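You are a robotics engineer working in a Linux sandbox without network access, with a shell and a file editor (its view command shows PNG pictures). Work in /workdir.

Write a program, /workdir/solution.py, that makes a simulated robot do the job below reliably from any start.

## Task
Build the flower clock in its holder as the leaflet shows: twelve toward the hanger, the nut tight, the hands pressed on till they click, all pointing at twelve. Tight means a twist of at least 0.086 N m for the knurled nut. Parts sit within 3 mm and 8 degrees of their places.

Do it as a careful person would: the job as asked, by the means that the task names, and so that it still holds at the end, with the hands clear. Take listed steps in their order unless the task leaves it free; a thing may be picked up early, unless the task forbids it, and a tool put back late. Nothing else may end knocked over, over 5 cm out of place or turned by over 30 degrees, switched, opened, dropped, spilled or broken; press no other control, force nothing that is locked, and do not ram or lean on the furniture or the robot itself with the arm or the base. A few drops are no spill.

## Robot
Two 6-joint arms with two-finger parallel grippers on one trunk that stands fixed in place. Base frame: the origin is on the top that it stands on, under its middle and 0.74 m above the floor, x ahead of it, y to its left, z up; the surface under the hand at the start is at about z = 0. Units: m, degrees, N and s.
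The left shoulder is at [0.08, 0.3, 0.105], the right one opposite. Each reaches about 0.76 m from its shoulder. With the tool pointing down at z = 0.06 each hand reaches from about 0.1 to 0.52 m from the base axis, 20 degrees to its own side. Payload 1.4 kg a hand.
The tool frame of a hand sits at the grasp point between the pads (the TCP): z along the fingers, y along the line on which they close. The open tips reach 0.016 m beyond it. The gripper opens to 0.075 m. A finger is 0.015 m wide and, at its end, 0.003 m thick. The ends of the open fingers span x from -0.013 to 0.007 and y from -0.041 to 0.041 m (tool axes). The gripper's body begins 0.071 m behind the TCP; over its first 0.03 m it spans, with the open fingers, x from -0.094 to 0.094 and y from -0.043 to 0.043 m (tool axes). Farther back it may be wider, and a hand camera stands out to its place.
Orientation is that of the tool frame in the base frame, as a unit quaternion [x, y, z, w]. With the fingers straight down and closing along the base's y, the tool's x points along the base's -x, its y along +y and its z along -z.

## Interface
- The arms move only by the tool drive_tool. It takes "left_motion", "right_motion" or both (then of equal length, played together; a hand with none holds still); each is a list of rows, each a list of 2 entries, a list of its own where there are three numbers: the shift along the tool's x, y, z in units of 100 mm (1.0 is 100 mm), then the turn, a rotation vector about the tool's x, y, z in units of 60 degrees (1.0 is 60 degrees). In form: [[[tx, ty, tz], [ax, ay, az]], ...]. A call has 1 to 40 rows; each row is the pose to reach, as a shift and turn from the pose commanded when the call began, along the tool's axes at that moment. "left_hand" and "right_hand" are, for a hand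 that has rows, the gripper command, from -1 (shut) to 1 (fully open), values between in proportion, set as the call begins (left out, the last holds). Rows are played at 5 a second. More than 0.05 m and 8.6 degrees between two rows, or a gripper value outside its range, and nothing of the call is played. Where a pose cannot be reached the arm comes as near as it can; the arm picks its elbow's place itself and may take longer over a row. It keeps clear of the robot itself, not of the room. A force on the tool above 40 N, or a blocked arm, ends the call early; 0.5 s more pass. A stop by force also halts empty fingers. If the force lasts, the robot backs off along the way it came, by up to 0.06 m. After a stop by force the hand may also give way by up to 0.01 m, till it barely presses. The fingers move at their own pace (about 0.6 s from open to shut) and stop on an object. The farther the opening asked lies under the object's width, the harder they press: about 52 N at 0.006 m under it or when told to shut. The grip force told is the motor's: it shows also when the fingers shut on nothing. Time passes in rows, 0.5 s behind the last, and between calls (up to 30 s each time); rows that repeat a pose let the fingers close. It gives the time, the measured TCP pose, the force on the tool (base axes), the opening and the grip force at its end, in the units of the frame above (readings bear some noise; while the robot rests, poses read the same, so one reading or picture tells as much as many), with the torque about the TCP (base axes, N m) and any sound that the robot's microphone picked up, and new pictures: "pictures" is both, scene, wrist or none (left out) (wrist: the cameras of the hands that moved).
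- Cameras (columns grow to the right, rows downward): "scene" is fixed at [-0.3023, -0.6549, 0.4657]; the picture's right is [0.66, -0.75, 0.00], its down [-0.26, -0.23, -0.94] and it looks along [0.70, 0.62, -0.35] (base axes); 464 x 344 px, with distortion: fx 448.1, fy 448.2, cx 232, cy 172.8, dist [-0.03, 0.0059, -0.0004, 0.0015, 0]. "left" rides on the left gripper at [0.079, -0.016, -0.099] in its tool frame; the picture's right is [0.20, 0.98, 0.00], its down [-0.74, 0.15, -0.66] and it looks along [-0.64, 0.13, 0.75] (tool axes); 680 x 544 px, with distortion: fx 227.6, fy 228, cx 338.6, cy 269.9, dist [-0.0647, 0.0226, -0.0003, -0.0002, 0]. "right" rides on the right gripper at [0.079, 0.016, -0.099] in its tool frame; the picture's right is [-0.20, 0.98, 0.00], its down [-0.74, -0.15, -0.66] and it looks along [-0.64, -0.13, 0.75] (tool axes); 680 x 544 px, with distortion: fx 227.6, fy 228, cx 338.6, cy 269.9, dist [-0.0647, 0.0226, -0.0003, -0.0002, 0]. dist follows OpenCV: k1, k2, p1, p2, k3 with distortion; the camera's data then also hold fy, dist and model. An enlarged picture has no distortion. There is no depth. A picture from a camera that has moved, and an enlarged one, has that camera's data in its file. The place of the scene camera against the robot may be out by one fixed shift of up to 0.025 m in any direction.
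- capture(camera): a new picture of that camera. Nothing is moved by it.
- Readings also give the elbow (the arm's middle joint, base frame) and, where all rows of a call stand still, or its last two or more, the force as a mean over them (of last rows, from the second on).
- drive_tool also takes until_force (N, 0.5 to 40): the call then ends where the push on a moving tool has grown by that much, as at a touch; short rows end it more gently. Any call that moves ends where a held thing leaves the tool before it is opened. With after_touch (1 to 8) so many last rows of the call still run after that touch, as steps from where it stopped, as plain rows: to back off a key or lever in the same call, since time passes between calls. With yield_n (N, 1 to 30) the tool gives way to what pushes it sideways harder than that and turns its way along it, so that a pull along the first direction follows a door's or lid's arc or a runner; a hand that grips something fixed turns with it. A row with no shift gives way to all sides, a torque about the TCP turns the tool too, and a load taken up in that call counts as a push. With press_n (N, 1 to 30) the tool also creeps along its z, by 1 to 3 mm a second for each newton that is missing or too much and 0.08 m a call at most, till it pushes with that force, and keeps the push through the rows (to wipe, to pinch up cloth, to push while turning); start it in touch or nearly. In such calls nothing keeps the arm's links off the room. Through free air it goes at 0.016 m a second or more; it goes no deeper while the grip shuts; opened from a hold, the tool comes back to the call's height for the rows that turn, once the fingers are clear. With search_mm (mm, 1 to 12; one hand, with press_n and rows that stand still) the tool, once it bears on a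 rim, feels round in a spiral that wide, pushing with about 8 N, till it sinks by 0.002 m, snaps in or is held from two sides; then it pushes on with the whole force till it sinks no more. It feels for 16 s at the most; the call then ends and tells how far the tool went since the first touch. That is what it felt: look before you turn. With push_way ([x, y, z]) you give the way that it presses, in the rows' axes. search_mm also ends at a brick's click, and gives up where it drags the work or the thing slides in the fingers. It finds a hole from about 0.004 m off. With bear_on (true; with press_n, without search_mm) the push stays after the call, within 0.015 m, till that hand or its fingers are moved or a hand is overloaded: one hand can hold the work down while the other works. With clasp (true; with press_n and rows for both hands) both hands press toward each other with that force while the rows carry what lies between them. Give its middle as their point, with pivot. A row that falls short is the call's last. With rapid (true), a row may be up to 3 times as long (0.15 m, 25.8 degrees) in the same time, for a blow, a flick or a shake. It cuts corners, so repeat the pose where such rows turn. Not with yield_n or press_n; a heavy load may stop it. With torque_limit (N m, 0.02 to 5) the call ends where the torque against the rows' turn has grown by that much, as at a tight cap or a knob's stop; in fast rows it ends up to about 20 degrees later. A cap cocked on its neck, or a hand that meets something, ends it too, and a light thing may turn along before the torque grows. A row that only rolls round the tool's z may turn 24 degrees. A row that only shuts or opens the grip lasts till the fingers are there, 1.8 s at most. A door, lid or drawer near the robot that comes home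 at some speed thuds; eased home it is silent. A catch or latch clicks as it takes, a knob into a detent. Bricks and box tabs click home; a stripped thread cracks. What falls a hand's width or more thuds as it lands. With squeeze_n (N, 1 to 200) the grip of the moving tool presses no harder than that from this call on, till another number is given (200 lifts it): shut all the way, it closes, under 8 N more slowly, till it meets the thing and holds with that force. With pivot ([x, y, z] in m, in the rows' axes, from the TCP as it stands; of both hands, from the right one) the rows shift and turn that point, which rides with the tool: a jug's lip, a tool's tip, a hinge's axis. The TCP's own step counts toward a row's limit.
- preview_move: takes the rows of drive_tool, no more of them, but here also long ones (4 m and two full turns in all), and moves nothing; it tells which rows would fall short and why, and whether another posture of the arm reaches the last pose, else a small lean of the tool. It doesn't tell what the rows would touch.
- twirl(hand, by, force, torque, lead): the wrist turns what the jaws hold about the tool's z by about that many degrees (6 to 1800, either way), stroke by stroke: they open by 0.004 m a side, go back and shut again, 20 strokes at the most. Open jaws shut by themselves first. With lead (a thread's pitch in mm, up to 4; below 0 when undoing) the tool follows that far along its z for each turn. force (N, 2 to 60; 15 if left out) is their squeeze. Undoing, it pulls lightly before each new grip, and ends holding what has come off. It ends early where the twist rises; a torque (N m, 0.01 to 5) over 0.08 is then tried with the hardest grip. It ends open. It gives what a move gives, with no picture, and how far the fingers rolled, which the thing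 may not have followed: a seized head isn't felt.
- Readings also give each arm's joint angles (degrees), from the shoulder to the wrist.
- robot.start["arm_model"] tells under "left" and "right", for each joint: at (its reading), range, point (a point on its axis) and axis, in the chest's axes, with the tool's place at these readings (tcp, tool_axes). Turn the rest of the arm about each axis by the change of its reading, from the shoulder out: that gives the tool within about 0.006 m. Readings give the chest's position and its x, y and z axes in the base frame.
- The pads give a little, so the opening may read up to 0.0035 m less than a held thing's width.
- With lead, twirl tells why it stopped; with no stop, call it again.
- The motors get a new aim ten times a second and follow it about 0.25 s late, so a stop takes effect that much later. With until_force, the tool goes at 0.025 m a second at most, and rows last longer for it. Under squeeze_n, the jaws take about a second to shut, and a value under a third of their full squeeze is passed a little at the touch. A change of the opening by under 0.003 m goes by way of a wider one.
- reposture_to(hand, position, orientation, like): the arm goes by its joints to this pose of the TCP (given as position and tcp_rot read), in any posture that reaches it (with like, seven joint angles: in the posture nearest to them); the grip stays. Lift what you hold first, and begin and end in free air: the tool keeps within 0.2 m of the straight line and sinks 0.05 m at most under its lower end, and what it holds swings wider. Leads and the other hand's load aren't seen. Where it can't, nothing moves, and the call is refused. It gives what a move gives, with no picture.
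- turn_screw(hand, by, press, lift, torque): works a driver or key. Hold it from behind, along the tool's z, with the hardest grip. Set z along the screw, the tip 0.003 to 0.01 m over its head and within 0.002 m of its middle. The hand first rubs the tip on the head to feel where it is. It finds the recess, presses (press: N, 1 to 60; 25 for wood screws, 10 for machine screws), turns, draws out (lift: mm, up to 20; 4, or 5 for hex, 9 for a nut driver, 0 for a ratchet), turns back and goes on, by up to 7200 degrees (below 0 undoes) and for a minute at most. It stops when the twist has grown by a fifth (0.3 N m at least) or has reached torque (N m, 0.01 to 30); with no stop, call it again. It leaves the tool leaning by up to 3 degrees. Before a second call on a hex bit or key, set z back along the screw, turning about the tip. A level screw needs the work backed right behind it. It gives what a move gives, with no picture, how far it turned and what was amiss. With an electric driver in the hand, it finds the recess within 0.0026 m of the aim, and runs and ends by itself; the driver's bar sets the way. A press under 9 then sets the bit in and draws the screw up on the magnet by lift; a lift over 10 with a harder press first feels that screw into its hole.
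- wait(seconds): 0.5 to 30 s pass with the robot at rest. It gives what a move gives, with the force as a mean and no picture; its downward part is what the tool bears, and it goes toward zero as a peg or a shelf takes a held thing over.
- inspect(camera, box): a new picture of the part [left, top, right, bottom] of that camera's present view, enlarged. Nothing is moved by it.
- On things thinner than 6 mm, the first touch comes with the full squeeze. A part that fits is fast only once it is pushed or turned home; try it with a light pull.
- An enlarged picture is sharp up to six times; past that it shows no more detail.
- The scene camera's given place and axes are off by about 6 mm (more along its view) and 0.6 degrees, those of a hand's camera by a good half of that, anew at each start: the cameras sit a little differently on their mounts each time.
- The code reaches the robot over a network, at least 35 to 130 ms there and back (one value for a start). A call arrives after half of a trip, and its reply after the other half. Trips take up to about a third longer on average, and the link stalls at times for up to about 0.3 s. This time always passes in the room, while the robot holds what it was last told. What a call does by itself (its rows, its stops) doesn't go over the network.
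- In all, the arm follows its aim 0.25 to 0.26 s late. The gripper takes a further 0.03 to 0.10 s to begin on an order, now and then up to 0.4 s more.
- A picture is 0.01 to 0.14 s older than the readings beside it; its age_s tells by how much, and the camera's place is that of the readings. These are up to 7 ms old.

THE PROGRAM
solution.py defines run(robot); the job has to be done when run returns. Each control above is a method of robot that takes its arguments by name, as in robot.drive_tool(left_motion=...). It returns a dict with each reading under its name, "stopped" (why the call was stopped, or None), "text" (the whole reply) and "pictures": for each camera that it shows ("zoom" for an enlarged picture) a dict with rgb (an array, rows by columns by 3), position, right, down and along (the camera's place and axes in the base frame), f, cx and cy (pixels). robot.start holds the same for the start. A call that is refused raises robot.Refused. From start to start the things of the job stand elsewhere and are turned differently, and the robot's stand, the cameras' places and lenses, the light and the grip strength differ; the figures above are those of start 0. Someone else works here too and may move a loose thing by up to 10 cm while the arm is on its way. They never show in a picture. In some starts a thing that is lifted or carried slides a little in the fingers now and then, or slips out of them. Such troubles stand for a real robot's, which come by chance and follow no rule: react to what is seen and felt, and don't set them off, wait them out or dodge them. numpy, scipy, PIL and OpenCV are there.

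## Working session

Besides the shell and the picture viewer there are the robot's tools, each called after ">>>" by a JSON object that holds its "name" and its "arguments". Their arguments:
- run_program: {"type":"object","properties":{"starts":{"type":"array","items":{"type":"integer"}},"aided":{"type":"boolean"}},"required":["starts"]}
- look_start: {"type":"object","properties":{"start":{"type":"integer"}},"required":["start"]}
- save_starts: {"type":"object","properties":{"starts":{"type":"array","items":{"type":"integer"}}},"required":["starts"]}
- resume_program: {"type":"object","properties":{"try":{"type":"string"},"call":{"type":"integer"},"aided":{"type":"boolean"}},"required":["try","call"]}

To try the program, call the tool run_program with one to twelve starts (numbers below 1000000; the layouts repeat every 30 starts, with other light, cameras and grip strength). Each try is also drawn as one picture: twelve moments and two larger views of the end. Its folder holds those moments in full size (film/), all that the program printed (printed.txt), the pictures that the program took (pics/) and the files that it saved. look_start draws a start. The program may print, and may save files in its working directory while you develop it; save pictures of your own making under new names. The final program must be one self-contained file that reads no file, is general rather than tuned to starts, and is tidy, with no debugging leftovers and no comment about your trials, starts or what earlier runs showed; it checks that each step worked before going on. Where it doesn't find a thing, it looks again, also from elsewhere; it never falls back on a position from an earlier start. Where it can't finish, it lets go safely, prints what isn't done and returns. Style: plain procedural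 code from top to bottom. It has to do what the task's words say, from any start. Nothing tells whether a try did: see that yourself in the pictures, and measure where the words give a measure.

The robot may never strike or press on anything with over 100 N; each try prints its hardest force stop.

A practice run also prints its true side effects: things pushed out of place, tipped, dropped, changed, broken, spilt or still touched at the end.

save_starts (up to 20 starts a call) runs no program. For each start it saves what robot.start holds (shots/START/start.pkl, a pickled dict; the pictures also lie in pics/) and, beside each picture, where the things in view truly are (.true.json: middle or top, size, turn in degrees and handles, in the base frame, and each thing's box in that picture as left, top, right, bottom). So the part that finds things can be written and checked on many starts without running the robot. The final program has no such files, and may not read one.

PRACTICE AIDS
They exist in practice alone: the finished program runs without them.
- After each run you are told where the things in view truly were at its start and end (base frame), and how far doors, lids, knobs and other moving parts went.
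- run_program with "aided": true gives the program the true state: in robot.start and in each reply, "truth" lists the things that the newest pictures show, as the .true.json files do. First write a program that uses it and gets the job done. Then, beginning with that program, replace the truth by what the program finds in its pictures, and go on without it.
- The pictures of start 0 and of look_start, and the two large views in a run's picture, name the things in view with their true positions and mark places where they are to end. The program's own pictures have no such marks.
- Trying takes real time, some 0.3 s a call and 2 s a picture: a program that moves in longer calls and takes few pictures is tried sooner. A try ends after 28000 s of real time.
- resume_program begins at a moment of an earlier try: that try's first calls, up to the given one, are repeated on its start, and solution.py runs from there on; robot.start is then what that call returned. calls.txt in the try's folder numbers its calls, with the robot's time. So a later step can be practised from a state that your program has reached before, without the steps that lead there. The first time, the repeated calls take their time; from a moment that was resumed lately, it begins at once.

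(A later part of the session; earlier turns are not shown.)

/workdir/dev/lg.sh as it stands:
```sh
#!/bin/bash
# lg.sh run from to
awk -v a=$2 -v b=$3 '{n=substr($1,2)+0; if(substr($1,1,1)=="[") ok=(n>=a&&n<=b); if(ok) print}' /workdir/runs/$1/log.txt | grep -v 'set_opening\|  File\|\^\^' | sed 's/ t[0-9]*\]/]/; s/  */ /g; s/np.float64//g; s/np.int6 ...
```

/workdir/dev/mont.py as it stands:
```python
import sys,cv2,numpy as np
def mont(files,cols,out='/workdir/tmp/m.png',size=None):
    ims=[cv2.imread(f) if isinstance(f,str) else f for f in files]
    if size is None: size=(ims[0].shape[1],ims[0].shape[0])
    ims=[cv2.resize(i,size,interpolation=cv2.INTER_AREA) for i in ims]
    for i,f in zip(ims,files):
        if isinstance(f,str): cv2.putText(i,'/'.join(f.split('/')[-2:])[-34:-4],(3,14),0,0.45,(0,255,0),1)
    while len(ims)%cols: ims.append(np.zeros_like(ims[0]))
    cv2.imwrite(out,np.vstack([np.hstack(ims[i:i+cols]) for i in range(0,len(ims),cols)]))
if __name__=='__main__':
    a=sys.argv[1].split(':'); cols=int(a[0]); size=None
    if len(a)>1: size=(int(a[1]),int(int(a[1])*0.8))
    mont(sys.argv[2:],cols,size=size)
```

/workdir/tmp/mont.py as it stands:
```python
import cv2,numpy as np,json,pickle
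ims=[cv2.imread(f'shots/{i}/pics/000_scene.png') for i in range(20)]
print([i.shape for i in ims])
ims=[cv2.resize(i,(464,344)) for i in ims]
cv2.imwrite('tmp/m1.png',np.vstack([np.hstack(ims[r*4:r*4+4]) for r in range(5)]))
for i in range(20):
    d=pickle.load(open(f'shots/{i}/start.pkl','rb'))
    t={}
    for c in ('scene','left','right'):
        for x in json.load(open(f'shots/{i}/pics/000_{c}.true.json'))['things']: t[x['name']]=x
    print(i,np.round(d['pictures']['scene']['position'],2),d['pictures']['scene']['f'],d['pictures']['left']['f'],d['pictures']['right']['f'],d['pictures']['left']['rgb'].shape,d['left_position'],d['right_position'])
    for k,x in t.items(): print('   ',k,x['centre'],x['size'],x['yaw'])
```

```bash
cd /workdir; dev/lg.sh 018_start65 593 600 190; dev/lg.sh 018_start65 700 760 190 | grep -v 'travel\|lift\|x1.0' | head -50; rm -f tmp/m.png; python3 dev/mont.py 3:620 runs/018_start65/v0{601,606,617,623,631,645}.jpg
```

```text
[593] pic 592 l x1.0 H+82 dB+89 hB+60 dial+90 minu+85
[593] pic 593 l x4.1 minu+95
[593] study L minute hand -> True 
[593] let_go L minute hand -> xyz[ 0.1 -0.29 85.3 ] yaw-0.6 tilt0.4 
[593] TRUTH minute hand: c[376. 190. 88.] z[0.085, 0.09] yaw-91.0 tilt0 
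[593] STEP minute hand xyz[ 0.1 -0.29 85.3 ] yaw-0.6 tilt0.4 'heard: snap'
[593] TRUTH minute hand: c[376. 190. 88.] z[0.085, 0.09] yaw-91.0 tilt0 
[593] choose_top_grip second hand -> L lean45 yaw0 
[599] travel L -> 
[704] trim L -> False miss[-0.36 0.79 0.1 ] seco xyz[ -0.39 0.79 107.33] yaw0.0 tilt2.7 inhand[ 3.78 0.03 15.83] spin1 w11.2
[707] sink L -> True dz-1.7 lag[ 0.05 0.53 -0.08 0.09 0.14 0.11] seco xyz[-0.47 0.85 96.8 ] yaw-0.1 tilt0.7 inhand[ 3.78 0.03 15.83] spin1 w11.2
[709] pic 709 l x4.3 seco+90
[709] study_shaft L second hand -> True seco xyz[-0.74 0.74 96.77] yaw-0.1 tilt0.7 inhand[ 3.78 0.03 15.83] spin1 w11.2
[714] trim L -> False miss[0.2 0.59 0. ] seco xyz[ 0.27 0.55 96.77] yaw-0.0 tilt0.7 inhand[ 3.78 0.03 15.83] spin1 w11.2
[722] sink L -> True dz0.2 lag[-0.17 1.29 0.18 0.44 -0.18 -0.08] seco xyz[ 1.96 -0.89 91.21] yaw0.0 tilt0.2 inhand[ 3.78 0.03 15.83] spin1 w11.2
[723] pic 723 l x4.2 seco+80/80/95
[723] study_shaft L second hand -> True seco xyz[ 1.86 -0.88 91.25] yaw2.2 tilt0.6 inhand[ 3.88 0.06 15.68] spin3 w11.2
[725] sink L -> False dz5.3 lag[-0.01 1.53 0.11 0.04 0.04 0.1 ] seco xyz[ 2.35 -1.28 91.35] yaw2.1 tilt0.6 inhand[ 3.88 0.06 15.68] spin3 w11.2
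[726] sink L -> False dz5.2 lag[-0.05 1.79 0.01 -0.02 -0.13 -0.01] seco xyz[ 2.36 -1.15 91.24] yaw2.2 tilt0.7 inhand[ 3.88 0.06 15.68] spin3 w11.2
[727] CALL drive_tool ['heard: snap']
[731] sink L -> False dz6.0 lag[-0.08 2.33 0.55 0.2 -0.72 -0.03] seco xyz[ 5.56 -1.08 92.02] yaw2.6 tilt0.8 inhand[ 3.88 0.06 15.68] spin3 w11.3
[734] move L -> miss[-0.48 0.61 -0.41] rot[ 0. -0.11 -0. ] 
[736] pic 736 l x3.6 seco+42/41/47/86
[736] study L second hand -> True 
[736] let_go L second hand -> xyz[ 0.08 -0.35 91.53] yaw9.2 tilt0.3 
[736] TRUTH second hand: c[377. 193. 93.] z[0.09, 0.096] yaw-81.0 tilt0 
[736] choose_top_grip second hand -> L lean10 yaw0 
[741] pic 741 l x4.3 seco+76/84/86
[741] study L second hand -> True 
[742] move L -> miss[ 0.1 -0.91 -0.94] rot[ 0.27 0.11 -0.07] 
[744] pic 744 l x3.9 seco+73/95
[744] study L second hand -> True 
[745] move L -> miss[ 0.76 -0.07 0.06] rot[ 0.04 -0.03 -0.05] 
[746] pic 746 l x3.7 seco+99
[746] study L second hand -> True 
[748] trim L -> True miss[ 0.44 0.3 -0.27] 
[751] pic 751 l x3.7 seco+100
[751] study L second hand -> True 
[752] move L -> miss[ 1.01 1.12 -0.06] rot[ 0.23 -0.31 -0.46] seco xyz[ 1.08 1.06 89.95] yaw0.2 tilt0.4 inhand[ 0.81 0.55 17.92] spin0 w11.3
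[755] move L -> miss[-1.21 0.45 0.17] rot[-0.12 0.33 0. ] 
[757] pic 757 l x4.0 seco+45/43/48/92
[757] study L second hand -> True 
[757] let_go L second hand -> xyz[ 0.12 -0.08 90.74] yaw8.3 tilt0.6 
[757] TRUTH second hand: c[377. 193. 93.] z[0.09, 0.096] yaw-82.0 tilt0 
[757] choose_top_grip second hand -> L lean10 yaw0 
```

View /workdir/tmp/m.png

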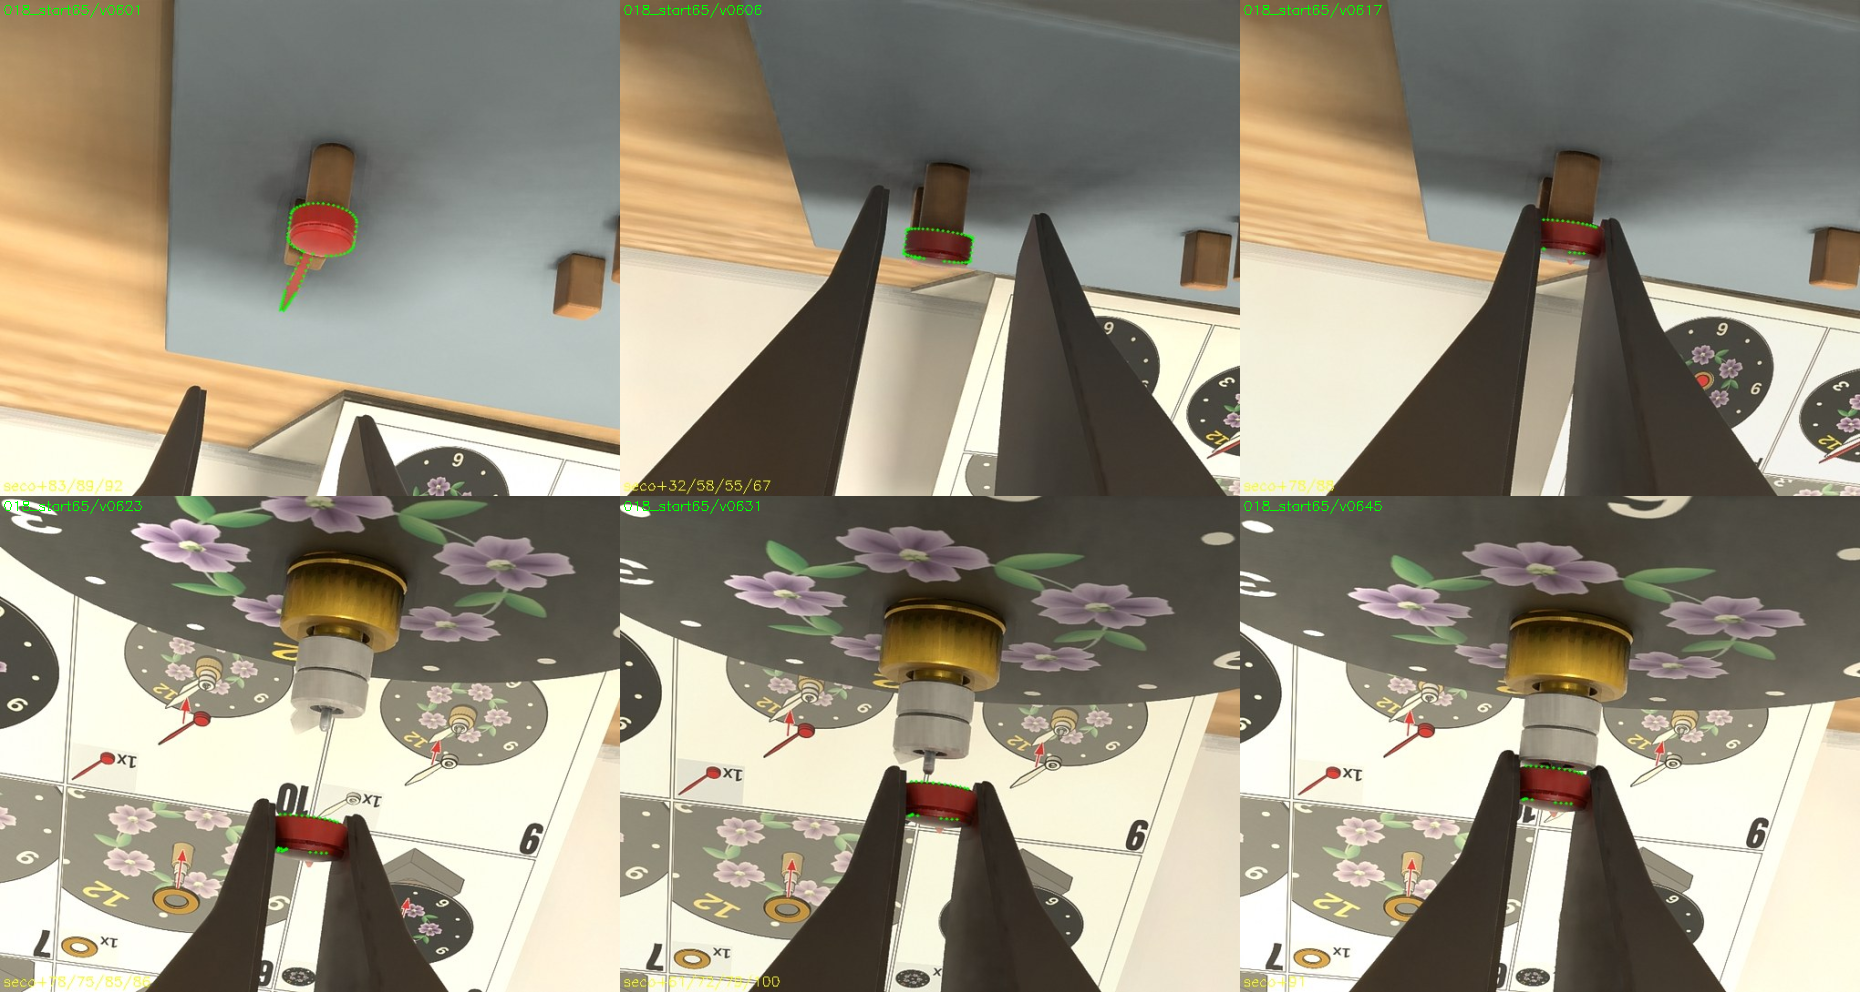

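```bash
cd /workdir; cat src/e_plan.py
```

```text
# ---------------------------------------------------------------- keeping clear

def surface_points(name):
    """Points spread over a thing, for keeping clear of it."""
    if name == "holder":
        return np.vstack([frame_points(*BLOCK, 8), frame_points(*BLOCK[:2], 0.028, 4), frame_points(*PLATE, 12)])
    if name == "movement":
        return np.vstack([frame_points(*CASE, 5), [[0, 0, z] for z in (0.065, 0.075, 0.085, SHAFT_TIP)]])
    if name in FIXTURES:
        pegs = [(np.array(row[5]) * MM, 0.012 if row[5][2] > 30 else 0.004) for row in PARTS.values() if row[4] == name]
        return np.vstack([frame_points(*BOARD, 22)] + [ring_points(r, z, 6, p[:2]) for p, r in pegs for z in (p[2] / 2 + 0.005, p[2] + 0.004)])
    if name == HANGER:
        return frame_points(0.033, 0.015, HEIGHT[name], 5) + [0.019, 0, 0]
    if name == DIAL:
        return np.vstack([ring_points(r, HEIGHT[name], n) for r, n in ((0.06, 36), (0.045, 24), (0.028, 14))])
    pointer = [[x, 0, POINTER_TOP] for x in np.linspace(0.01, POINTER[name][-1, 0], 6)] if name in POINTER else []
    return np.array([*ring_points(RADIUS[name], HEIGHT[name], 12), *pointer])


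SURFACE = {name: surface_points(name) for name in (*FIXTURES, *PARTS)}


def posture(hand, heading, distance, turn, height=0.16):
    """Joint angles with the tool down; the heading and the hand's turn count toward the robot's middle."""
    s = -SIDE[hand]
    place = arm_base(hand) * [1, 1, 0] + rz(s * heading) @ [distance, 0, height]
    return inverse(hand, pose(place, downward(s * (heading + turn))))


def parked(hand):
    return posture(hand, -50, 0.2, 0, 0.2)


def surroundings(hand, skip=(), alone=False):
    """Balls for all that an arm must keep clear of; if alone, the other arm is taken to be parked."""
    other = OTHER[hand]
    q = parked(other) if alone else read_joints(other)
    T = tool_pose(other, q)
    found = [balls([[-0.3 * z, 0, z] for z in np.arange(0.02, 0.5, 0.05)], 0.07),
             np.vstack(link_balls(other, q)) + [0, 0, 0, 0.02], balls(apply(T, finger_corners(opening(other))), 0.02),
             balls(apply(T, [[-0.05, 0, -0.09], [-0.044, 0, -0.15], [0.01, 0, -0.1], [0.06, 0, -0.105]]), 0.07)]
    for name, thing in W["things"].items():
        if name not in skip and thing["on"] != hand:
            found.append(balls(apply(thing_pose(name), SURFACE[name]), 0))
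    return np.vstack(found)


def gap_to(solids, points, radii):
    return min(((points @ s[:, :3].T + s[:, 3]).max(1) - radii).min() for s in solids)


def gap_to_room(points, radii=0.0):
    """How far points stay from the table with its boards, and from the leaflet."""
    return (points[:, 2] - BOARD[2] - radii).min(), (leaflet_gap(points) - radii).min()


def clearance(hand, q, width, around, T=None):
    """The least gaps around the fingers and around the rest of the arm."""
    T = tool_pose(hand, q) if T is None else T
    upper, lower = link_balls(hand, q)
    local, radii = apply(inv(T), around[:, :3]), around[:, 3]
    fingers = min(gap_to(FINGER_SOLIDS[s], local - [0, s * width / 2, 0], radii) for s in (1, -1))
    fingers = min(fingers, gap_to_room(apply(T, finger_corners(width)))[1])
    links = np.vstack([upper[3:], lower])
    own = np.linalg.norm(upper[:, :3] - apply(T, W["mount"][hand][:3, 3]), axis=1).min() - 0.068
    body = min(gap_to(PALM_SOLIDS, local, radii), gap_to(PALM_SOLIDS[:2], apply(inv(T), upper[:, :3]), upper[:, 3]), own,
               (np.linalg.norm(links[:, None, :3] - around[:, :3], axis=2) - links[:, 3:] - radii).min(),
               *gap_to_room(apply(T, np.vstack(PALM))), *gap_to_room(links[:, :3], links[:, 3]))
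    return fingers, body


def comfort(hand, poses, width, around, margin=0.0):
    """Below 0 where the tool can't take these poses; 1 and more where there is room to spare."""
    least = 2.0
    for T in poses:
        if joint_room(inverse(hand, T)) < -6:
            return -9.0
    for T in poses:
        q = joints_for(hand, T)
        if joint_room(q) < -2:
            return -9.0
        fingers, body = clearance(hand, q, width, around, T)
        least = min(least, (joint_room(q) - 1) / 5, (fingers - margin - MM) / (4 * MM), (body - margin - 3 * MM) / (12 * MM))
        if least < 0:
            break
    return least


def way_lack(hand, corners, around):
    """By how much a way in joint space comes nearer to things than it should; near its ends it has to."""
    gaps, places, load = [], [], held_by(hand)
    inside = inv(tool_pose(hand)) @ thing_pose(load) if load else None
    for a, b in zip(corners, corners[1:]):
        for q in np.linspace(a, b, int(np.abs(b - a).max() / 2) + 2):
            T = tool_pose(hand, q)
            gap = min(*clearance(hand, q, opening(hand), around, T), apply(T, finger_corners(opening(hand)))[:, 2].min() - BOARD[2])
            if load:
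                gap = min(gap, gap_to(SOLIDS[load], apply(inv(T @ inside), around[:, :3]), around[:, 3]),
                          *gap_to_room(apply(T @ inside, SURFACE[load])))
            gaps.append(gap)
            places.append(T[:3, 3])
    gone = np.r_[0, np.cumsum(np.linalg.norm(np.diff(places, axis=0), axis=1))]
    wanted = np.minimum(np.minimum(gaps[0] + 0.1 * gone, gaps[-1] + 0.1 * (gone[-1] - gone)) - 3 * MM, 0.02)
    return max((wanted - gaps).max(), 0)


def raised(hand, q, height):
    """The posture that the shoulder and the elbow alone lift to about this height."""
    q = np.array(q, float)
    while forward(hand, q)[2, 3] < height and q[2] > LOW[2] + 8:
        near = np.linalg.norm((forward(hand, q)[:3, 3] - arm_base(hand))[:2]) < 0.3
        q += [0, -0.3, -1, 1, 0, 0] if near and q[3] < HIGH[3] - 4 else [0, -1, 0, 0, 0, 0]
    return q


def ways_to(hand, start, goal):
    """Ways in joint space, the plainest first."""
    yield [start, goal]
    heights = (0.07, 0.11, 0.15, 0.2, 0.26)
    for height in heights:
        yield [start, raised(hand, start, height), raised(hand, goal, height), goal]
    for height in heights[2:]:
        a, b = raised(hand, start, height), raised(hand, goal, height)
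        for share in (0.5, 0, 1):
            yield [start, a, np.r_[a[0] + share * (b[0] - a[0]), 0, 85, 50, (a[4:] + b[4:]) / 2], b, goal]
        yield [start, a, np.r_[a[0], 0, 85, 50, a[4:]], np.r_[b[0], 0, 85, 50, b[4:]], b, goal]


def travel(hand, goal, width=None):
    """Goes to joint readings by the plainest way that keeps clear of everything."""
    for _ in range(2):
        regain(hand)
        start, around = read_joints(hand), surroundings(hand)
        options = []
        for way in ways_to(hand, start, goal):
            corners = [b for a, b in zip(way, way[1:]) if np.abs(b - a).max() > 0.3] or [goal]
            lack = way_lack(hand, way, around)
            if lack < 0.01 and allowed(hand, corners):
                options.append((lack, len(options), corners))
                if lack == 0:
                    break
        if not options:
            raise Unfinished(f"the {hand} arm has no clear way")
        if not glide(hand, min(options)[2], 0.03, width=width):
            return
    raise Unfinished(f"the {hand} arm was stopped on its way")


# ---------------------------------------------------------------- choosing grips

# How far the finger tips reach below a part
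DIP = {HANGER: 1.3, GASKET: 0.7, SPACER: -2.0, WASHER: 1.0, NUT: -1.5,
       "hour hand": -0.7, "minute hand": -1.0, "second hand": -1.0}
PINCH_RADIUS = 0.04  # how near the finger tips come to the dial's middle
DIAL_RELEASE = 0.073  # the height at which the dial is let go


def top_grip(name, yaw, lean, flat=False):
    """The tool in a part's frame as it grips the part from above; flat tells that the part has no room under it."""
    R = downward(yaw, lean)
    dip = min(DIP[name], -0.2) if flat else DIP[name]
    inward = min(5.2, (0.3 * HEIGHT[name] / MM if flat else 1.3) / max(np.tan(abs(lean) * DEG), 1e-3))
    lowest = R @ [np.copysign(5.2 * MM, lean + 0.01), 0, TIP + 0.5 * MM]
    balance = [4 * MM if name == HANGER else 0, 0, 0]
    return pose(balance - lowest - rz(yaw) @ [np.copysign(inward * MM, lean + 0.01), 0, dip * MM], R)


def side_grip(flip, aside, yaw, tilt):
    """The tool in the dial's frame as it pinches the rim, coming in along the heading yaw.

    Where the tool is tilted, the pinch lifts the near side of the dial about the far edge of its stand.
    """
    R = rz(yaw) @ ry(90 + tilt) @ rz(90 * flip)
    middle = [0, 0, HEIGHT[DIAL] / 2 + 0.012 * np.tan(tilt * DEG)]
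    return pose(middle + R @ [aside, 0, -TIP - np.sqrt(PINCH_RADIUS ** 2 - aside ** 2)], R)


def pinch_opening(tilt):
    return 0.02 + 0.144 * np.tan(tilt * DEG)


def seat_pose(name, yaw=0.0, height=None):
    return thing_pose("movement") @ pose((0, 0, SEAT[name] if height is None else height), rz(yaw))


def placing_comfort(hand, name, grip, yaw, around):
    poses = [seat_pose(name, yaw, z) @ grip for z in (SEAT[name] + 3 * MM, SHAFT_TIP + 0.01)]
    width = 0.01 if name == DIAL else 2 * RADIUS[name] + 0.008
    return comfort(hand, poses, width, around)


def facing_cost(hand, T):
    """Turning the wrist far from its middle costs a little."""
    q = inverse(hand, T)
    return 9.0 if q is None else (q[5] / 110) ** 2


def best_placing(hand, name, grip):
    """The worth, the comfort and the part's heading for the best way to put it on with this grip."""
    around = surroundings(hand, ["movement", *[n for n in PARTS if is_on(n, "movement")]], True)
    options = []
    for yaw in np.arange(-180, 180, 15) if is_round(name) else [0]:
        room = placing_comfort(hand, name, grip, yaw, around)
        options.append((min(room, 1.2) - 0.3 * facing_cost(hand, seat_pose(name, yaw) @ grip), room, yaw))
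    return max(options)


def choose_top_grip(name, T, flat, to_clock=True):
    """The hand and the grip, from above, with which a part that lies at T is best taken up and to the clock."""
    options = []
    for hand in SIDE:
        around = surroundings(hand, [name], True)
        around = around[(np.linalg.norm(around[:, :2] - T[:2, 3], axis=1) > 0.006) | (around[:, 3] > 0)]
        for lean in (10, 5, 15, 0, 20, 25, 30, 35, 40, 45, -10):
            if options and max(o[0] for o in options) > 1.2 - abs(lean - 10) / 50:
                continue
            picks = []
            for yaw in np.arange(-180, 180, 15) if is_round(name) else (0, -12, 12) if name in POINTER else (0, 180):
                grip = top_grip(name, yaw, lean, flat)
                room = comfort(hand, [T @ grip, lifted(T @ grip, 0.03)], open_for(name), around)
                if room > 0:
                    eye = (T @ grip @ W["mount"][hand])[:3, 3]
                    unseen = behind_things(eye, apply(T, SURFACE[name]), name).mean() if flat else 0
                    askew = 0 if is_round(name) else abs(yaw) / (30 if name in POINTER else 100)
                    picks.append((min(room, 1.2) - 0.3 * facing_cost(hand, T @ grip) - askew - unseen, yaw))
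            for worth, yaw in sorted(picks, reverse=True)[:1 if is_round(name) else 3]:
                grip = top_grip(name, yaw, lean, flat)
                placing, room, _ = best_placing(hand, name, grip) if to_clock else (2, 2, 0)
                if room > 0:
                    options.append((min(worth, placing) - abs(lean - 10) / 50, hand, grip))
    return max(options, key=lambda o: o[0])[1:] if options else None


def free_spot(hand, name, grip):
    """A place on the table where this hand can put a part down, and from where it can be taken to the clock."""
    around, options = surroundings(hand, [], True), []
    for back in (0.115, 0.15, 0):
        for aside in np.arange(-0.2, 0.21, 0.04):
            spot = thing_pose("holder")[:3, 3] * [1, 1, 0] + [-back, aside, 0]
            for yaw in range(-180, 180, 30) if is_round(name) else (0, -30, 30, -60, 60):
                T = pose(spot, rz(yaw))
                if not ground(apply(T, SURFACE[name] * 1.6)).any():
                    room = comfort(hand, [lifted(T @ grip, z) for z in (2 * MM, 0.03)], open_for(name), around)
                    if room > 0.3:
                        options.append((np.hypot(back, aside), T))
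                        break
    return next((T for _, T in sorted(options, key=lambda o: o[0]) if choose_top_grip(name, T, True)), None)


def side_grips(hand, pinch, ends, width, around):
    """For each heading, the worth and the tilt of the best pinch with which the tool can take its poses."""
    best = {}
    for yaw in range(-180, 180, 6):
        for tilt in (0, 3, 6, 9, 12, 15):
            if best.get(yaw, [-9])[0] < 1 - tilt / 25:
                room = comfort(hand, ends(side_grip(*pinch, yaw, tilt)), width(tilt), around)
                if room > 0:
                    best[yaw] = max(best.get(yaw, (-9, 0)), (min(room, 1.0) - tilt / 25, tilt))
    return best


def dial_placings(hand, pinch):
    name = DIAL
    low, high = seat_pose(name, 0, DIAL_RELEASE), seat_pose(name, 0, SHAFT_TIP + 0.015)
    return side_grips(hand, pinch, lambda grip: [low @ grip, low @ grip @ pose((0, 0, -0.03)), high @ grip],
                      lambda tilt: 0.01, surroundings(hand, [name, SPACER], True))


def choose_side_grip():
    """The hand and the pinches with which the dial is best taken and put, twelve ahead if that can be."""
    T = thing_pose(DIAL)
    options = []
    for aside in (0, 0.025, -0.025):
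        for hand in SIDE:
            for pinch in ((1, aside), (-1, aside)):
                picks = side_grips(hand, pinch, lambda grip: [T @ grip, T @ grip @ pose((0, 0, -0.04)), lifted(T @ grip, 0.02)],
                                   pinch_opening, surroundings(hand, [DIAL], True))
                for b, (put, put_tilt) in dial_placings(hand, pinch).items() if picks else ():
                    options += [(min(pick, put) + (pick + put) / 10 - 0.2 * (a != b) - abs(wrap(b - a)) / 500,
                                 hand, (*pinch, a, tilt), (*pinch, b, put_tilt)) for a, (pick, tilt) in picks.items()]
        if options and max(options)[0] > 0.85:
            break
    return max(options, default=None)


def watching_joints(hand, point, nearest=0.18, alone=False):
    """Where a hand's camera has a good view of a place, past the other arm; None if there is no such pose."""
    around = surroundings(hand, [], alone)
    wanted = point + np.vstack([ring_points(0.055, 0.003, 12), [[0, 0, 0.003]] * 4])
    options = []
    for distance in nearest + np.array([0, 0.04, 0.09]):
        for heading in range(-180, 180, 15):
            for steep in (48, 60, 72):
                eye, R = point - distance * (rz(heading) @ ry(steep))[:, 0], downward(heading, 76 - steep)
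                T = pose(eye - R @ W["mount"][hand][:3, 3], R)
                room = comfort(hand, [T], FULL_OPENING, around, 0.015)
                if room > 0:
                    unseen = 0 if alone else hidden(hand, wanted, eye=eye).mean()
                    options.append((min(room, 1) - 3 * unseen - 4 * (distance - nearest) + steep / 200, T))
        if any(worth > 1.1 for worth, _ in options):
            break
    return needed_joints(hand, max(options, key=lambda o: o[0])[1]) if options else None
```

```bash
cd /workdir; tail -22 runs/018_start76/log.txt | cut -c1-200; echo; grep -n -B8 -A3 MISHAP runs/018_start73/log.txt | cut -c1-170 | head -40; echo; tail -30 runs/018_start69/log.txt | cut -c1-170
```

```text
[303 t354]   pic 302 l x1.0 H-49 M-50 hB+81
[303 t354]   pic 303 l x2.6 H-43 dial+84/83/82 dial+83
[303 t354] study_dial left (2 calls) -> True  dial xyz[ 0.84 -0.93 83.52] yaw-0.5 tilt10.9 inhand[-25.59   1.19  48.41] spin0 w0.3
[304 t357] trim right (1 calls) -> True miss[ 0.04 -0.3   0.02] dial xyz[ 0.07 -0.18 83.54] yaw-0.3 tilt11.0 inhand[-25.59   1.19  48.41] spin0 w0.3
[306 t359] sink right (2 calls) -> True dz-4.2 lag[-0.02  0.63 -0.01  0.32  0.08 -0.07] dial xyz[-0.25 -0.6  70.82] yaw-0.4 tilt12.5 inhand[-25.59   1.19  48.41] spin0 w0.3
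[308 t359]   pic 307 l x1.0 H+57 M-33 hB+78
[308 t359]   pic 308 l x2.7 H+67 dial+87 dial+86
[308 t359] study_dial left (2 calls) -> True  dial xyz[ 0.22 -0.93 70.91] yaw-0.4 tilt12.2 inhand[-25.03   1.1   48.5 ] spin-0 w0.3
[310 t363] set_opening right (1 calls) ->   
[311 t365] move right (1 calls) ->  miss[-0.87 -1.57 -0.38] rot[-0.17  0.   -0.16] 
[313 t365]   pic 312 l x1.0 H-52 M-22 hB+59 dial+73
[313 t365]   pic 313 l x2.7 H+92 dial+83/84/83 dial+83
[313 t365] study_dial left (2 calls) -> True  
[313 t365] STEP flowered dial xyz[-0.21 -0.22 67.14] yaw-1.4 tilt0.3 ''
[313 t365]    TRUTH flowered dial: c[304.  89.  68.] z[0.068, 0.069] yaw-92.0 tilt0 
[313 t365] choose_top_grip brass washer (0 calls) ->  left lean10 yaw-60 
[314 t369] UNFINISHED the right arm has no clear way
[314 t369] STEP brass washer xyz[   0.9  -157.63   19.68] yaw0.6 tilt0.0 ''
[314 t369]    TRUTH brass washer: c[305. -66.  21.] z[0.02, 0.022] yaw-90.0 tilt0 
[317 t381] travel left (3 calls) ->   
[330 t398] travel right (13 calls) ->   
[330 t398] END

155-[196 t195] let_go left dial spacer (5 calls) ->  xyz[ 0.06  0.17 59.65] yaw-45.0 tilt0.5 
156-[196 t195]    TRUTH dial spacer: c[305.  41.  64.] z[0.06, 0.068] yaw-27.0 tilt0 
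157-[196 t195] STEP dial spacer xyz[ 0.06  0.17 59.65] yaw-45.0 tilt0.5 ''
158-[196 t195]    TRUTH dial spacer: c[305.  41.  64.] z[0.06, 0.068] yaw-27.0 tilt0 
159-[197 t198] === CHECKPOINT spac call 197 real 420s
160-[197 t198] choose_side_grip (0 calls) -> (0.924, 'right', (1, 0, 84, 3), (1, 0, 84, 6))  
161-[203 t210] travel left (6 calls) ->   
162-[208 t226] travel right (5 calls) ->   
163:[209 t226] MISHAP flowered dial is not where it was
164-[209 t226]    TRUTH flowered dial: c[231. 279.  64.] z[0.063, 0.064] yaw-111.0 tilt0 
165-[221 t246]   pic 209 r x1.0 dB-31 dial-36
166-[221 t246] travel right (12 calls) ->   
--
207-[262 t294] travel left (3 calls) ->   
208-[264 t294]   pic 263 l x1.0 H-53 M-28 dB+100 hB-46 dB+100
209-[264 t294]   pic 264 l x2.0 dial+71
210-[264 t294] find_near left flowered dial dial board (1 calls) -> True  
211-[264 t294] search flowered dial (55 calls) ->   
212-[264 t294] choose_side_grip (0 calls) -> (0.792, 'right', (1, 0.025, 72, 3), (1, 0.025, 72, 9))  
213-[267 t322] travel left (3 calls) ->   
214-[280 t341] travel right (13 calls) ->   
215:[281 t341] MISHAP flowered dial is not where it was
216-[281 t341]    TRUTH flowered dial: c[231. 279.  64.] z[0.063, 0.064] yaw-111.0 tilt0 
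217-[286 t355]   pic 281 r x1.0 dB-28 dial-39
218-[286 t355] travel right (5 calls) ->   
219-[289 t362] travel left (3 calls) ->   
220-[291 t362]   pic 290 l x1.0 H+57 M-14 dB-54 hB+73 dB+54
221-[291 t362]   pic 291 l x2.3 dial+70
222-[291 t362] find_near left flowered dial dial board (1 calls) -> True  
223-[291 t362] search flowered dial (10 calls) ->   
224-[291 t362] choose_side_grip (0 calls) -> (0.792, 'right', (1, 0.025, 72, 3), (1, 0.025, 72, 9))  
225-[294 t384] travel left (3 calls) ->   
226-[307 t402] travel right (13 calls) ->   
227:[308 t402] MISHAP flowered dial is not where it was
228-[308 t402]    TRUTH flowered dial: c[231. 279.  64.] z[0.063, 0.064] yaw-111.0 tilt0 
229-[313 t416]   pic 308 r x1.0 dB-27 dial-31
230-[313 t416] travel right (5 calls) ->   

[147 t157]   pic 146 l x1.0 hB+98 dial-0
[147 t157]   pic 147 l x3.6 spac+83
[147 t157] find_near left dial spacer (1 calls) -> True  
[147 t157] find_loose dial spacer (1 calls) -> True  
[147 t157] search dial spacer (18 calls) ->   
[147 t157] choose_top_grip dial spacer (0 calls) ->  left lean10 yaw-90 
[150 t163] travel left (3 calls) ->   
[152 t163]   pic 151 l x1.0 hB+70 dial-0 spac-2
[152 t163]   pic 152 l x4.8 spac-0/0/0
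[152 t163] study left dial spacer (2 calls) -> False  
[152 t163] MISHAP dial spacer is not where it was
[152 t163]    TRUTH dial spacer: c[ 57. -57.   4.] z[0.0, 0.008] yaw156.0 tilt0 
[156 t172] travel left (4 calls) ->   
[159 t178] travel right (3 calls) ->   
[161 t178]   pic 160 r x1.0 H+63 dB+74 hB+92 dial-0
[161 t178]   pic 161 r x3.5 spac-64
[161 t178] find_near right dial spacer (1 calls) -> False  
[162 t178] find_near right dial spacer (1 calls) -> False  
[163 t178]   pic 163 r x3.3 spac+79
[163 t178] find_near right dial spacer (1 calls) -> True  
[163 t178] find_loose dial spacer (3 calls) -> True  
[163 t178] search dial spacer (11 calls) ->   
[163 t178] choose_top_grip dial spacer (0 calls) ->  None 
[163 t178] choose_top_grip dial spacer (0 calls) ->  None 
[163 t178] choose_top_grip dial spacer (0 calls) ->  None 
[163 t178] UNFINISHED there is no way to grip the dial spacer
[163 t178] STEP dial spacer xyz[-300.34 -247.97   -0.68] yaw0.2 tilt7.9 ''
[163 t178]    TRUTH dial spacer: c[ 57. -57.   4.] z[0.0, 0.008] yaw156.0 tilt0 
[166 t193] travel right (3 calls) ->   
[166 t193] END
```

```bash
cd /workdir; ls runs/018_start69/film | head -20; ls runs/018_start69 | grep -v '^p0\|^v0'; rm -f tmp/m.png; python3 dev/mont.py 3:620 runs/018_start73/v0{209,281}.jpg runs/018_start69/v0{151,160}.jpg start0/pics/000_scene.png $(ls runs/018_start69/film/* | tail -1); sed -n 1,202p src/b_shapes.py
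```

```text
00_0s.png
01_13s.png
02_30s.png
03_43s.png
04_58s.png
05_76s.png
06_91s.png
07_113s.png
08_126s.png
09_142s.png
10_172s.png
11_193s.png
calls.txt
film
film.png
log.txt
pics
plays.txt
printed.txt
solution.py

# ---------------------------------------------------------------- shapes

# A part's origin is the middle of its hole's lower end; its x points to twelve.
# radius, height, radius of the hole if its edge shows well, height of the seat on the clock, board, place on it (all mm)
PARTS = {
    "steel hanger": (15.0, 1.0, 4.4, 56.0, "dial board", (-59, 75, 20)),
    "rubber gasket": (12.0, 2.5, 5.0, 57.0, "dial board", (70, 75, 20)),
    "dial spacer": (20.0, 8.0, 4.5, 59.5, None, None),
    "flowered dial": (60.0, 1.2, 4.3, 67.5, "dial board", (-35, -50, 63)),
    "brass washer": (9.3, 1.6, 4.7, 68.7, "hands board", (0, 85, 20)),
    "knurled nut": (9.2, 8.0, 5.0, 70.3, "hands board", (-60, 85, 20)),
    "hour hand": (6.05, 5.0, 0.0, 80.0, "hands board", (-45, 30, 20)),
    "minute hand": (6.05, 5.0, 0.0, 85.0, "hands board", (-45, -30, 20)),
    "second hand": (6.05, 4.8, 0.0, 90.0, "hands board", (-45, -90, 20)),
}
RADIUS, HEIGHT, HOLE, SEAT = ({name: row[k] * MM for name, row in PARTS.items()} for k in range(4))
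HANGER, GASKET, SPACER, DIAL, WASHER, NUT = list(PARTS)[:6]
FIXTURES = ("holder", "movement", "dial board", "hands board")
# Half of a pointer's outline as (length, half width), and the height of its upper face
POINTER = {
    "hour hand": np.array([[6, 2.25], [23.8, 3.87], [34.4, 0.3]]) * MM,
    "minute hand": np.array([[6, 1.82], [33.7, 3.1], [48.9, 0.3]]) * MM,
    "second hand": np.array([[6, 0.77], [35.7, 1.32], [51.4, 0.3]]) * MM,
}
POINTER_TOP = 0.8 * MM
HANGER_CORNERS = np.array([[40, 3, 12.15], [-6, 7, 8.15], [-6, -7, 8.15], [40, -3, 12.15]]) * MM  # x, y, radius
DIAL_DOTS = np.array([rz(30 * hour)[:2, 0] * 0.05 for hour in range(12) if hour % 3])
# Steps of the movement's shaft: radius, foot, top
SHAFT = np.array([[3.9, 56, 80], [2.6, 80, 85], [1.7, 85, 90], [0.9, 90, 94]]) * MM
SHAFT_TIP = SHAFT[-1, 2]
THREAD_START, PITCH = 76.3 * MM, 1.0 * MM
BOARD = np.array([110, 120, 8]) * MM
PLATE, BLOCK, CASE = np.array([[65, 65, 7.4], [39.2, 39.2, 48.4], [28, 28, 55.2]]) * MM
# Corners of a finger: tool x, distance behind its pad, tool z
FINGER = np.array([[5.26, 0, 16], [5.91, 2.74, 16.91], [6.06, 7.64, -11.33], [6.59, 21.65, -46],
                   [-5.07, 0, 16], [-17.76, 0, 2.13], [-40.59, 1.62, -23.46]]) * MM
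TIP = 16 * MM
FULL_OPENING = 0.075
ANY, BLUER, WARMER, WHITER = 0, 1, -1, 2


def is_round(name):
    return name in (GASKET, SPACER, WASHER, NUT)


def box_corners(low, high):
    return np.array([[x, y, z] for x in (low[0], high[0]) for y in (low[1], high[1]) for z in (low[2], high[2])])


def slab_corners(size, foot=0.0):
    return box_corners((-size[0], -size[1], foot), size)


def disc_corners(radius, low, high, at=(0, 0)):
    a = np.arange(16) * np.pi / 8
    return np.array([[at[0] + radius * np.cos(t), at[1] + radius * np.sin(t), z] for t in a for z in (low, high)])


def faces(corners):
    return np.unique(ConvexHull(corners).equations.round(7), axis=0)


def solids_of(name):
    """Convex pieces of a thing, as far as they hide others."""
    if name == "holder":
        return [slab_corners(BLOCK)]
    if name == "movement":
        return [slab_corners(CASE, BLOCK[2])] + [disc_corners(*step) for step in SHAFT]
    if name == "dial board":
        return [disc_corners(0.012, 0, 0.063, np.array(PARTS[DIAL][5]) * MM)]
    if name == "hands board":
        return []
    if name == HANGER:
        return [np.vstack([disc_corners(r, 0, HEIGHT[name], (x, y)) for x, y, r in HANGER_CORNERS])]
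    pieces = [disc_corners(RADIUS[name], 0, HEIGHT[name])]
    if name in POINTER:
        pieces.append([[x, s * y, z] for x, y in POINTER[name] for s in (1, -1) for z in (0, POINTER_TOP)])
    return pieces


SOLIDS = {name: [faces(c) for c in solids_of(name)] for name in (*FIXTURES, *PARTS)}
FINGER_PIECES = [np.vstack([FINGER[[0, 1, 2, 4, 5]], np.array([[6, 0, -12], [-5, 2.5, 16]]) * MM]),
                 np.vstack([FINGER[[2, 3, 5, 6]], np.array([[6, 0, -11], [8, 0, -60], [8, 27, -56], [8, 20, -72],
                                                            [-65, 0, -50], [-65, 12, -60]]) * MM])]
FINGER_SOLIDS = {s: [faces(c * [1, s, 1]) for c in FINGER_PIECES] for s in (1, -1)}
PALM_SOLID = faces(box_corners((-0.085, -0.047, -0.2), (0.008, 0.047, -0.058)))
PALM = [box_corners((-0.094, -0.045, -0.12), (0.01, 0.045, -0.071)), box_corners((-0.08, -0.036, -0.2), (-0.008, 0.036, -0.12)),
        box_corners((-0.01, -0.03, -0.125), (0.094, 0.03, -0.084))]
PALM_SOLIDS = [faces(corners) for corners in PALM]


def balls(points, radius):
    return np.c_[points, np.full(len(points), radius)]


def link_balls(hand, q):
    """Balls that cover an arm: those of its foot and upper arm, and those from the elbow to the wrist."""
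    shoulder, elbow, wrist, swivel, _ = (p for p, _ in chain(hand, q)[1])
    foot = arm_base(hand) * [1, 1, 0.3]
    return (balls(np.vstack([foot, np.linspace(shoulder, elbow, 7)]), 0.042),
            balls(np.vstack([np.linspace(elbow, wrist, 7), swivel]), 0.04))


def finger_corners(width):
    return np.vstack([c * [1, s, 1] + [0, s * width / 2, 0] for c in FINGER_PIECES for s in (1, -1)])


def line(a, b, n, margin=0.06):
    """Points of an outline, each with its direction."""
    a, b = np.array(a, float), np.array(b, float)
    t = np.linspace(margin, 1 - margin, n)[:, None]
    return np.hstack([a + (b - a) * t, np.tile((b - a) / np.linalg.norm(b - a), (n, 1))])


def arc(radius, z, start, end, n, at=(0, 0)):
    a = start + (end - start) * (np.arange(n) + 0.5) / n
    c, s, o = np.cos(a), np.sin(a), np.zeros(n)
    return np.c_[at[0] + radius * c, at[1] + radius * s, o + z, -s, c, o]


def ring_points(radius, z, n, at=(0, 0)):
    return arc(radius, z, 0, 2 * np.pi, n, at)[:, :3]


def slab_outline(size, foot, eye, n, upright=False, lower=True):
    x, y, top = size
    corners = [(x, y), (-x, y), (-x, -y), (x, -y)]
    facing = [eye[1] > y, eye[0] < -x, eye[1] < -y, eye[0] > x]
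    parts = []
    for i in range(4):
        a, b = corners[i], corners[(i + 1) % 4]
        if lower or not facing[i]:
            z = foot if facing[i] else top
            parts.append(line((*a, z), (*b, z), n))
        if upright and facing[i] != facing[i - 1]:
            parts.append(line((*a, top), (*a, foot), n // 2, 0.15) if facing[i] else line((*a, foot), (*a, top), n // 2, 0.15))
    return np.vstack(parts)


def flanks(radius, low, high, eye, n):
    """The two upright lines that bound a cylinder as seen from the eye."""
    toward = np.arctan2(eye[1], eye[0])
    half = np.arccos(min(radius / max(np.hypot(eye[0], eye[1]), 1e-6), 1))
    feet = [radius * np.array([np.cos(a), np.sin(a)]) for a in (toward + half, toward - half)]
    return np.vstack([line((*foot, low), (*foot, high), n, 0.1) for foot in feet])


def marked(points, inside=ANY):
    """Adds how the inside of an outline, which runs anticlockwise, differs from the outside."""
    return np.c_[points, np.full(len(points), inside)]


def outline(name, eye):
    """The edges of a thing that show from the eye, all in the thing's own frame."""
    near = np.arctan2(eye[1], eye[0])
    if name in ("dial board", "hands board"):
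        return marked(slab_outline(BOARD, 0, eye, 40), BLUER)
    if name == "holder":
        block = slab_outline(BLOCK, PLATE[2], eye, 20, upright=True)
        behind = eye + (block[:, :3] - eye) * ((eye[2] - PLATE[2]) / (eye[2] - block[:, 2]))[:, None]
        on_plate = np.abs(behind[:, :2]).max(1) < PLATE[0] - 3 * MM
        return np.vstack([marked(slab_outline(PLATE, 0, eye, 24), BLUER), marked(block[on_plate], WARMER)])
    if name == "movement":
        edges = [flanks(r, low + 0.5 * MM, top - MM, eye, n) for (r, low, top), n in zip(SHAFT, (14, 4, 4, 3))]
        edges.append(arc(SHAFT[1, 0], SHAFT[1, 1], near - 1.1, near + 1.1, 7))
        return marked(np.vstack(edges))
    radius, height = RADIUS[name], HEIGHT[name]
    if name == HANGER:
        edges = []
        for k, (x, y, r) in enumerate(HANGER_CORNERS):
            out, (u, v, s) = rz(90 * k + 90)[:, 0], HANGER_CORNERS[(k + 1) % 4]
            edges += [arc(r, 0, k * np.pi / 2, (k + 1) * np.pi / 2, 6, (x, y)),
                      line([x, y, 0] + r * out, [u, v, 0] + s * out, (14, 6, 14, 3)[k])]
        edges = np.vstack(edges)
        edges[:, 2] = height * (np.cross(edges[:, 3:], eye - edges[:, :3])[:, 2] > 0)
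        holes = [arc(HOLE[name], height, 0, 2 * np.pi, 16), arc(HOLE[name], height, 0.7, 2 * np.pi - 0.7, 12, (0.038, 0))]
        return marked(np.vstack([edges, *holes]))
    n, bevel = 60 if name == DIAL else 20, 0.35 * MM * (name in POINTER)
    edges = [arc(radius, bevel, near - 1.5, near + 1.5, n), arc(radius, height - bevel, near + 1.5, near + 2 * np.pi - 1.5, n)]
    if height > 4 * MM:
        edges.append(flanks(radius, 0.5 * MM, height - 0.5 * MM, eye, 4))
    if HOLE[name]:
        edges.append(arc(HOLE[name], height, 0, 2 * np.pi, 16))
    if name == DIAL:
        edges += [arc(1.8 * MM, height, 0, 2 * np.pi, 6, dot) for dot in DIAL_DOTS]
    if name not in POINTER:
        return marked(np.vstack(edges))
    shape = np.c_[POINTER[name], [POINTER_TOP / 2] * 3]
    edges[1] = edges[1][(edges[1][:, 0] < 0) | (np.abs(edges[1][:, 1]) > shape[0, 1] + MM)]
    sides = [line(a, b, 9, 0.1) for side in (shape * [1, -1, 1], shape[::-1]) for a, b in zip(side, side[1:])]
    return np.vstack([marked(np.vstack(edges)), marked(np.vstack(sides), WARMER if name == "second hand" else WHITER)])


def finger_outline(hand, width):
    edges = []
    for s in (1, -1):
        P = np.c_[FINGER[:, 0], s * (width / 2 + FINGER[:, 1]), FINGER[:, 2]]
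        edges += [line(P[a], P[b], n, margin) for a, b, n, margin in
                  [(0, 1, 3, 0.3), (1, 2, 14, 0.1), (2, 3, 14, 0.1), (0, 4, 6, 0.2), (4, 5, 10, 0.1), (5, 6, 8, 0.1)]]
    return marked(np.vstack(edges))
```

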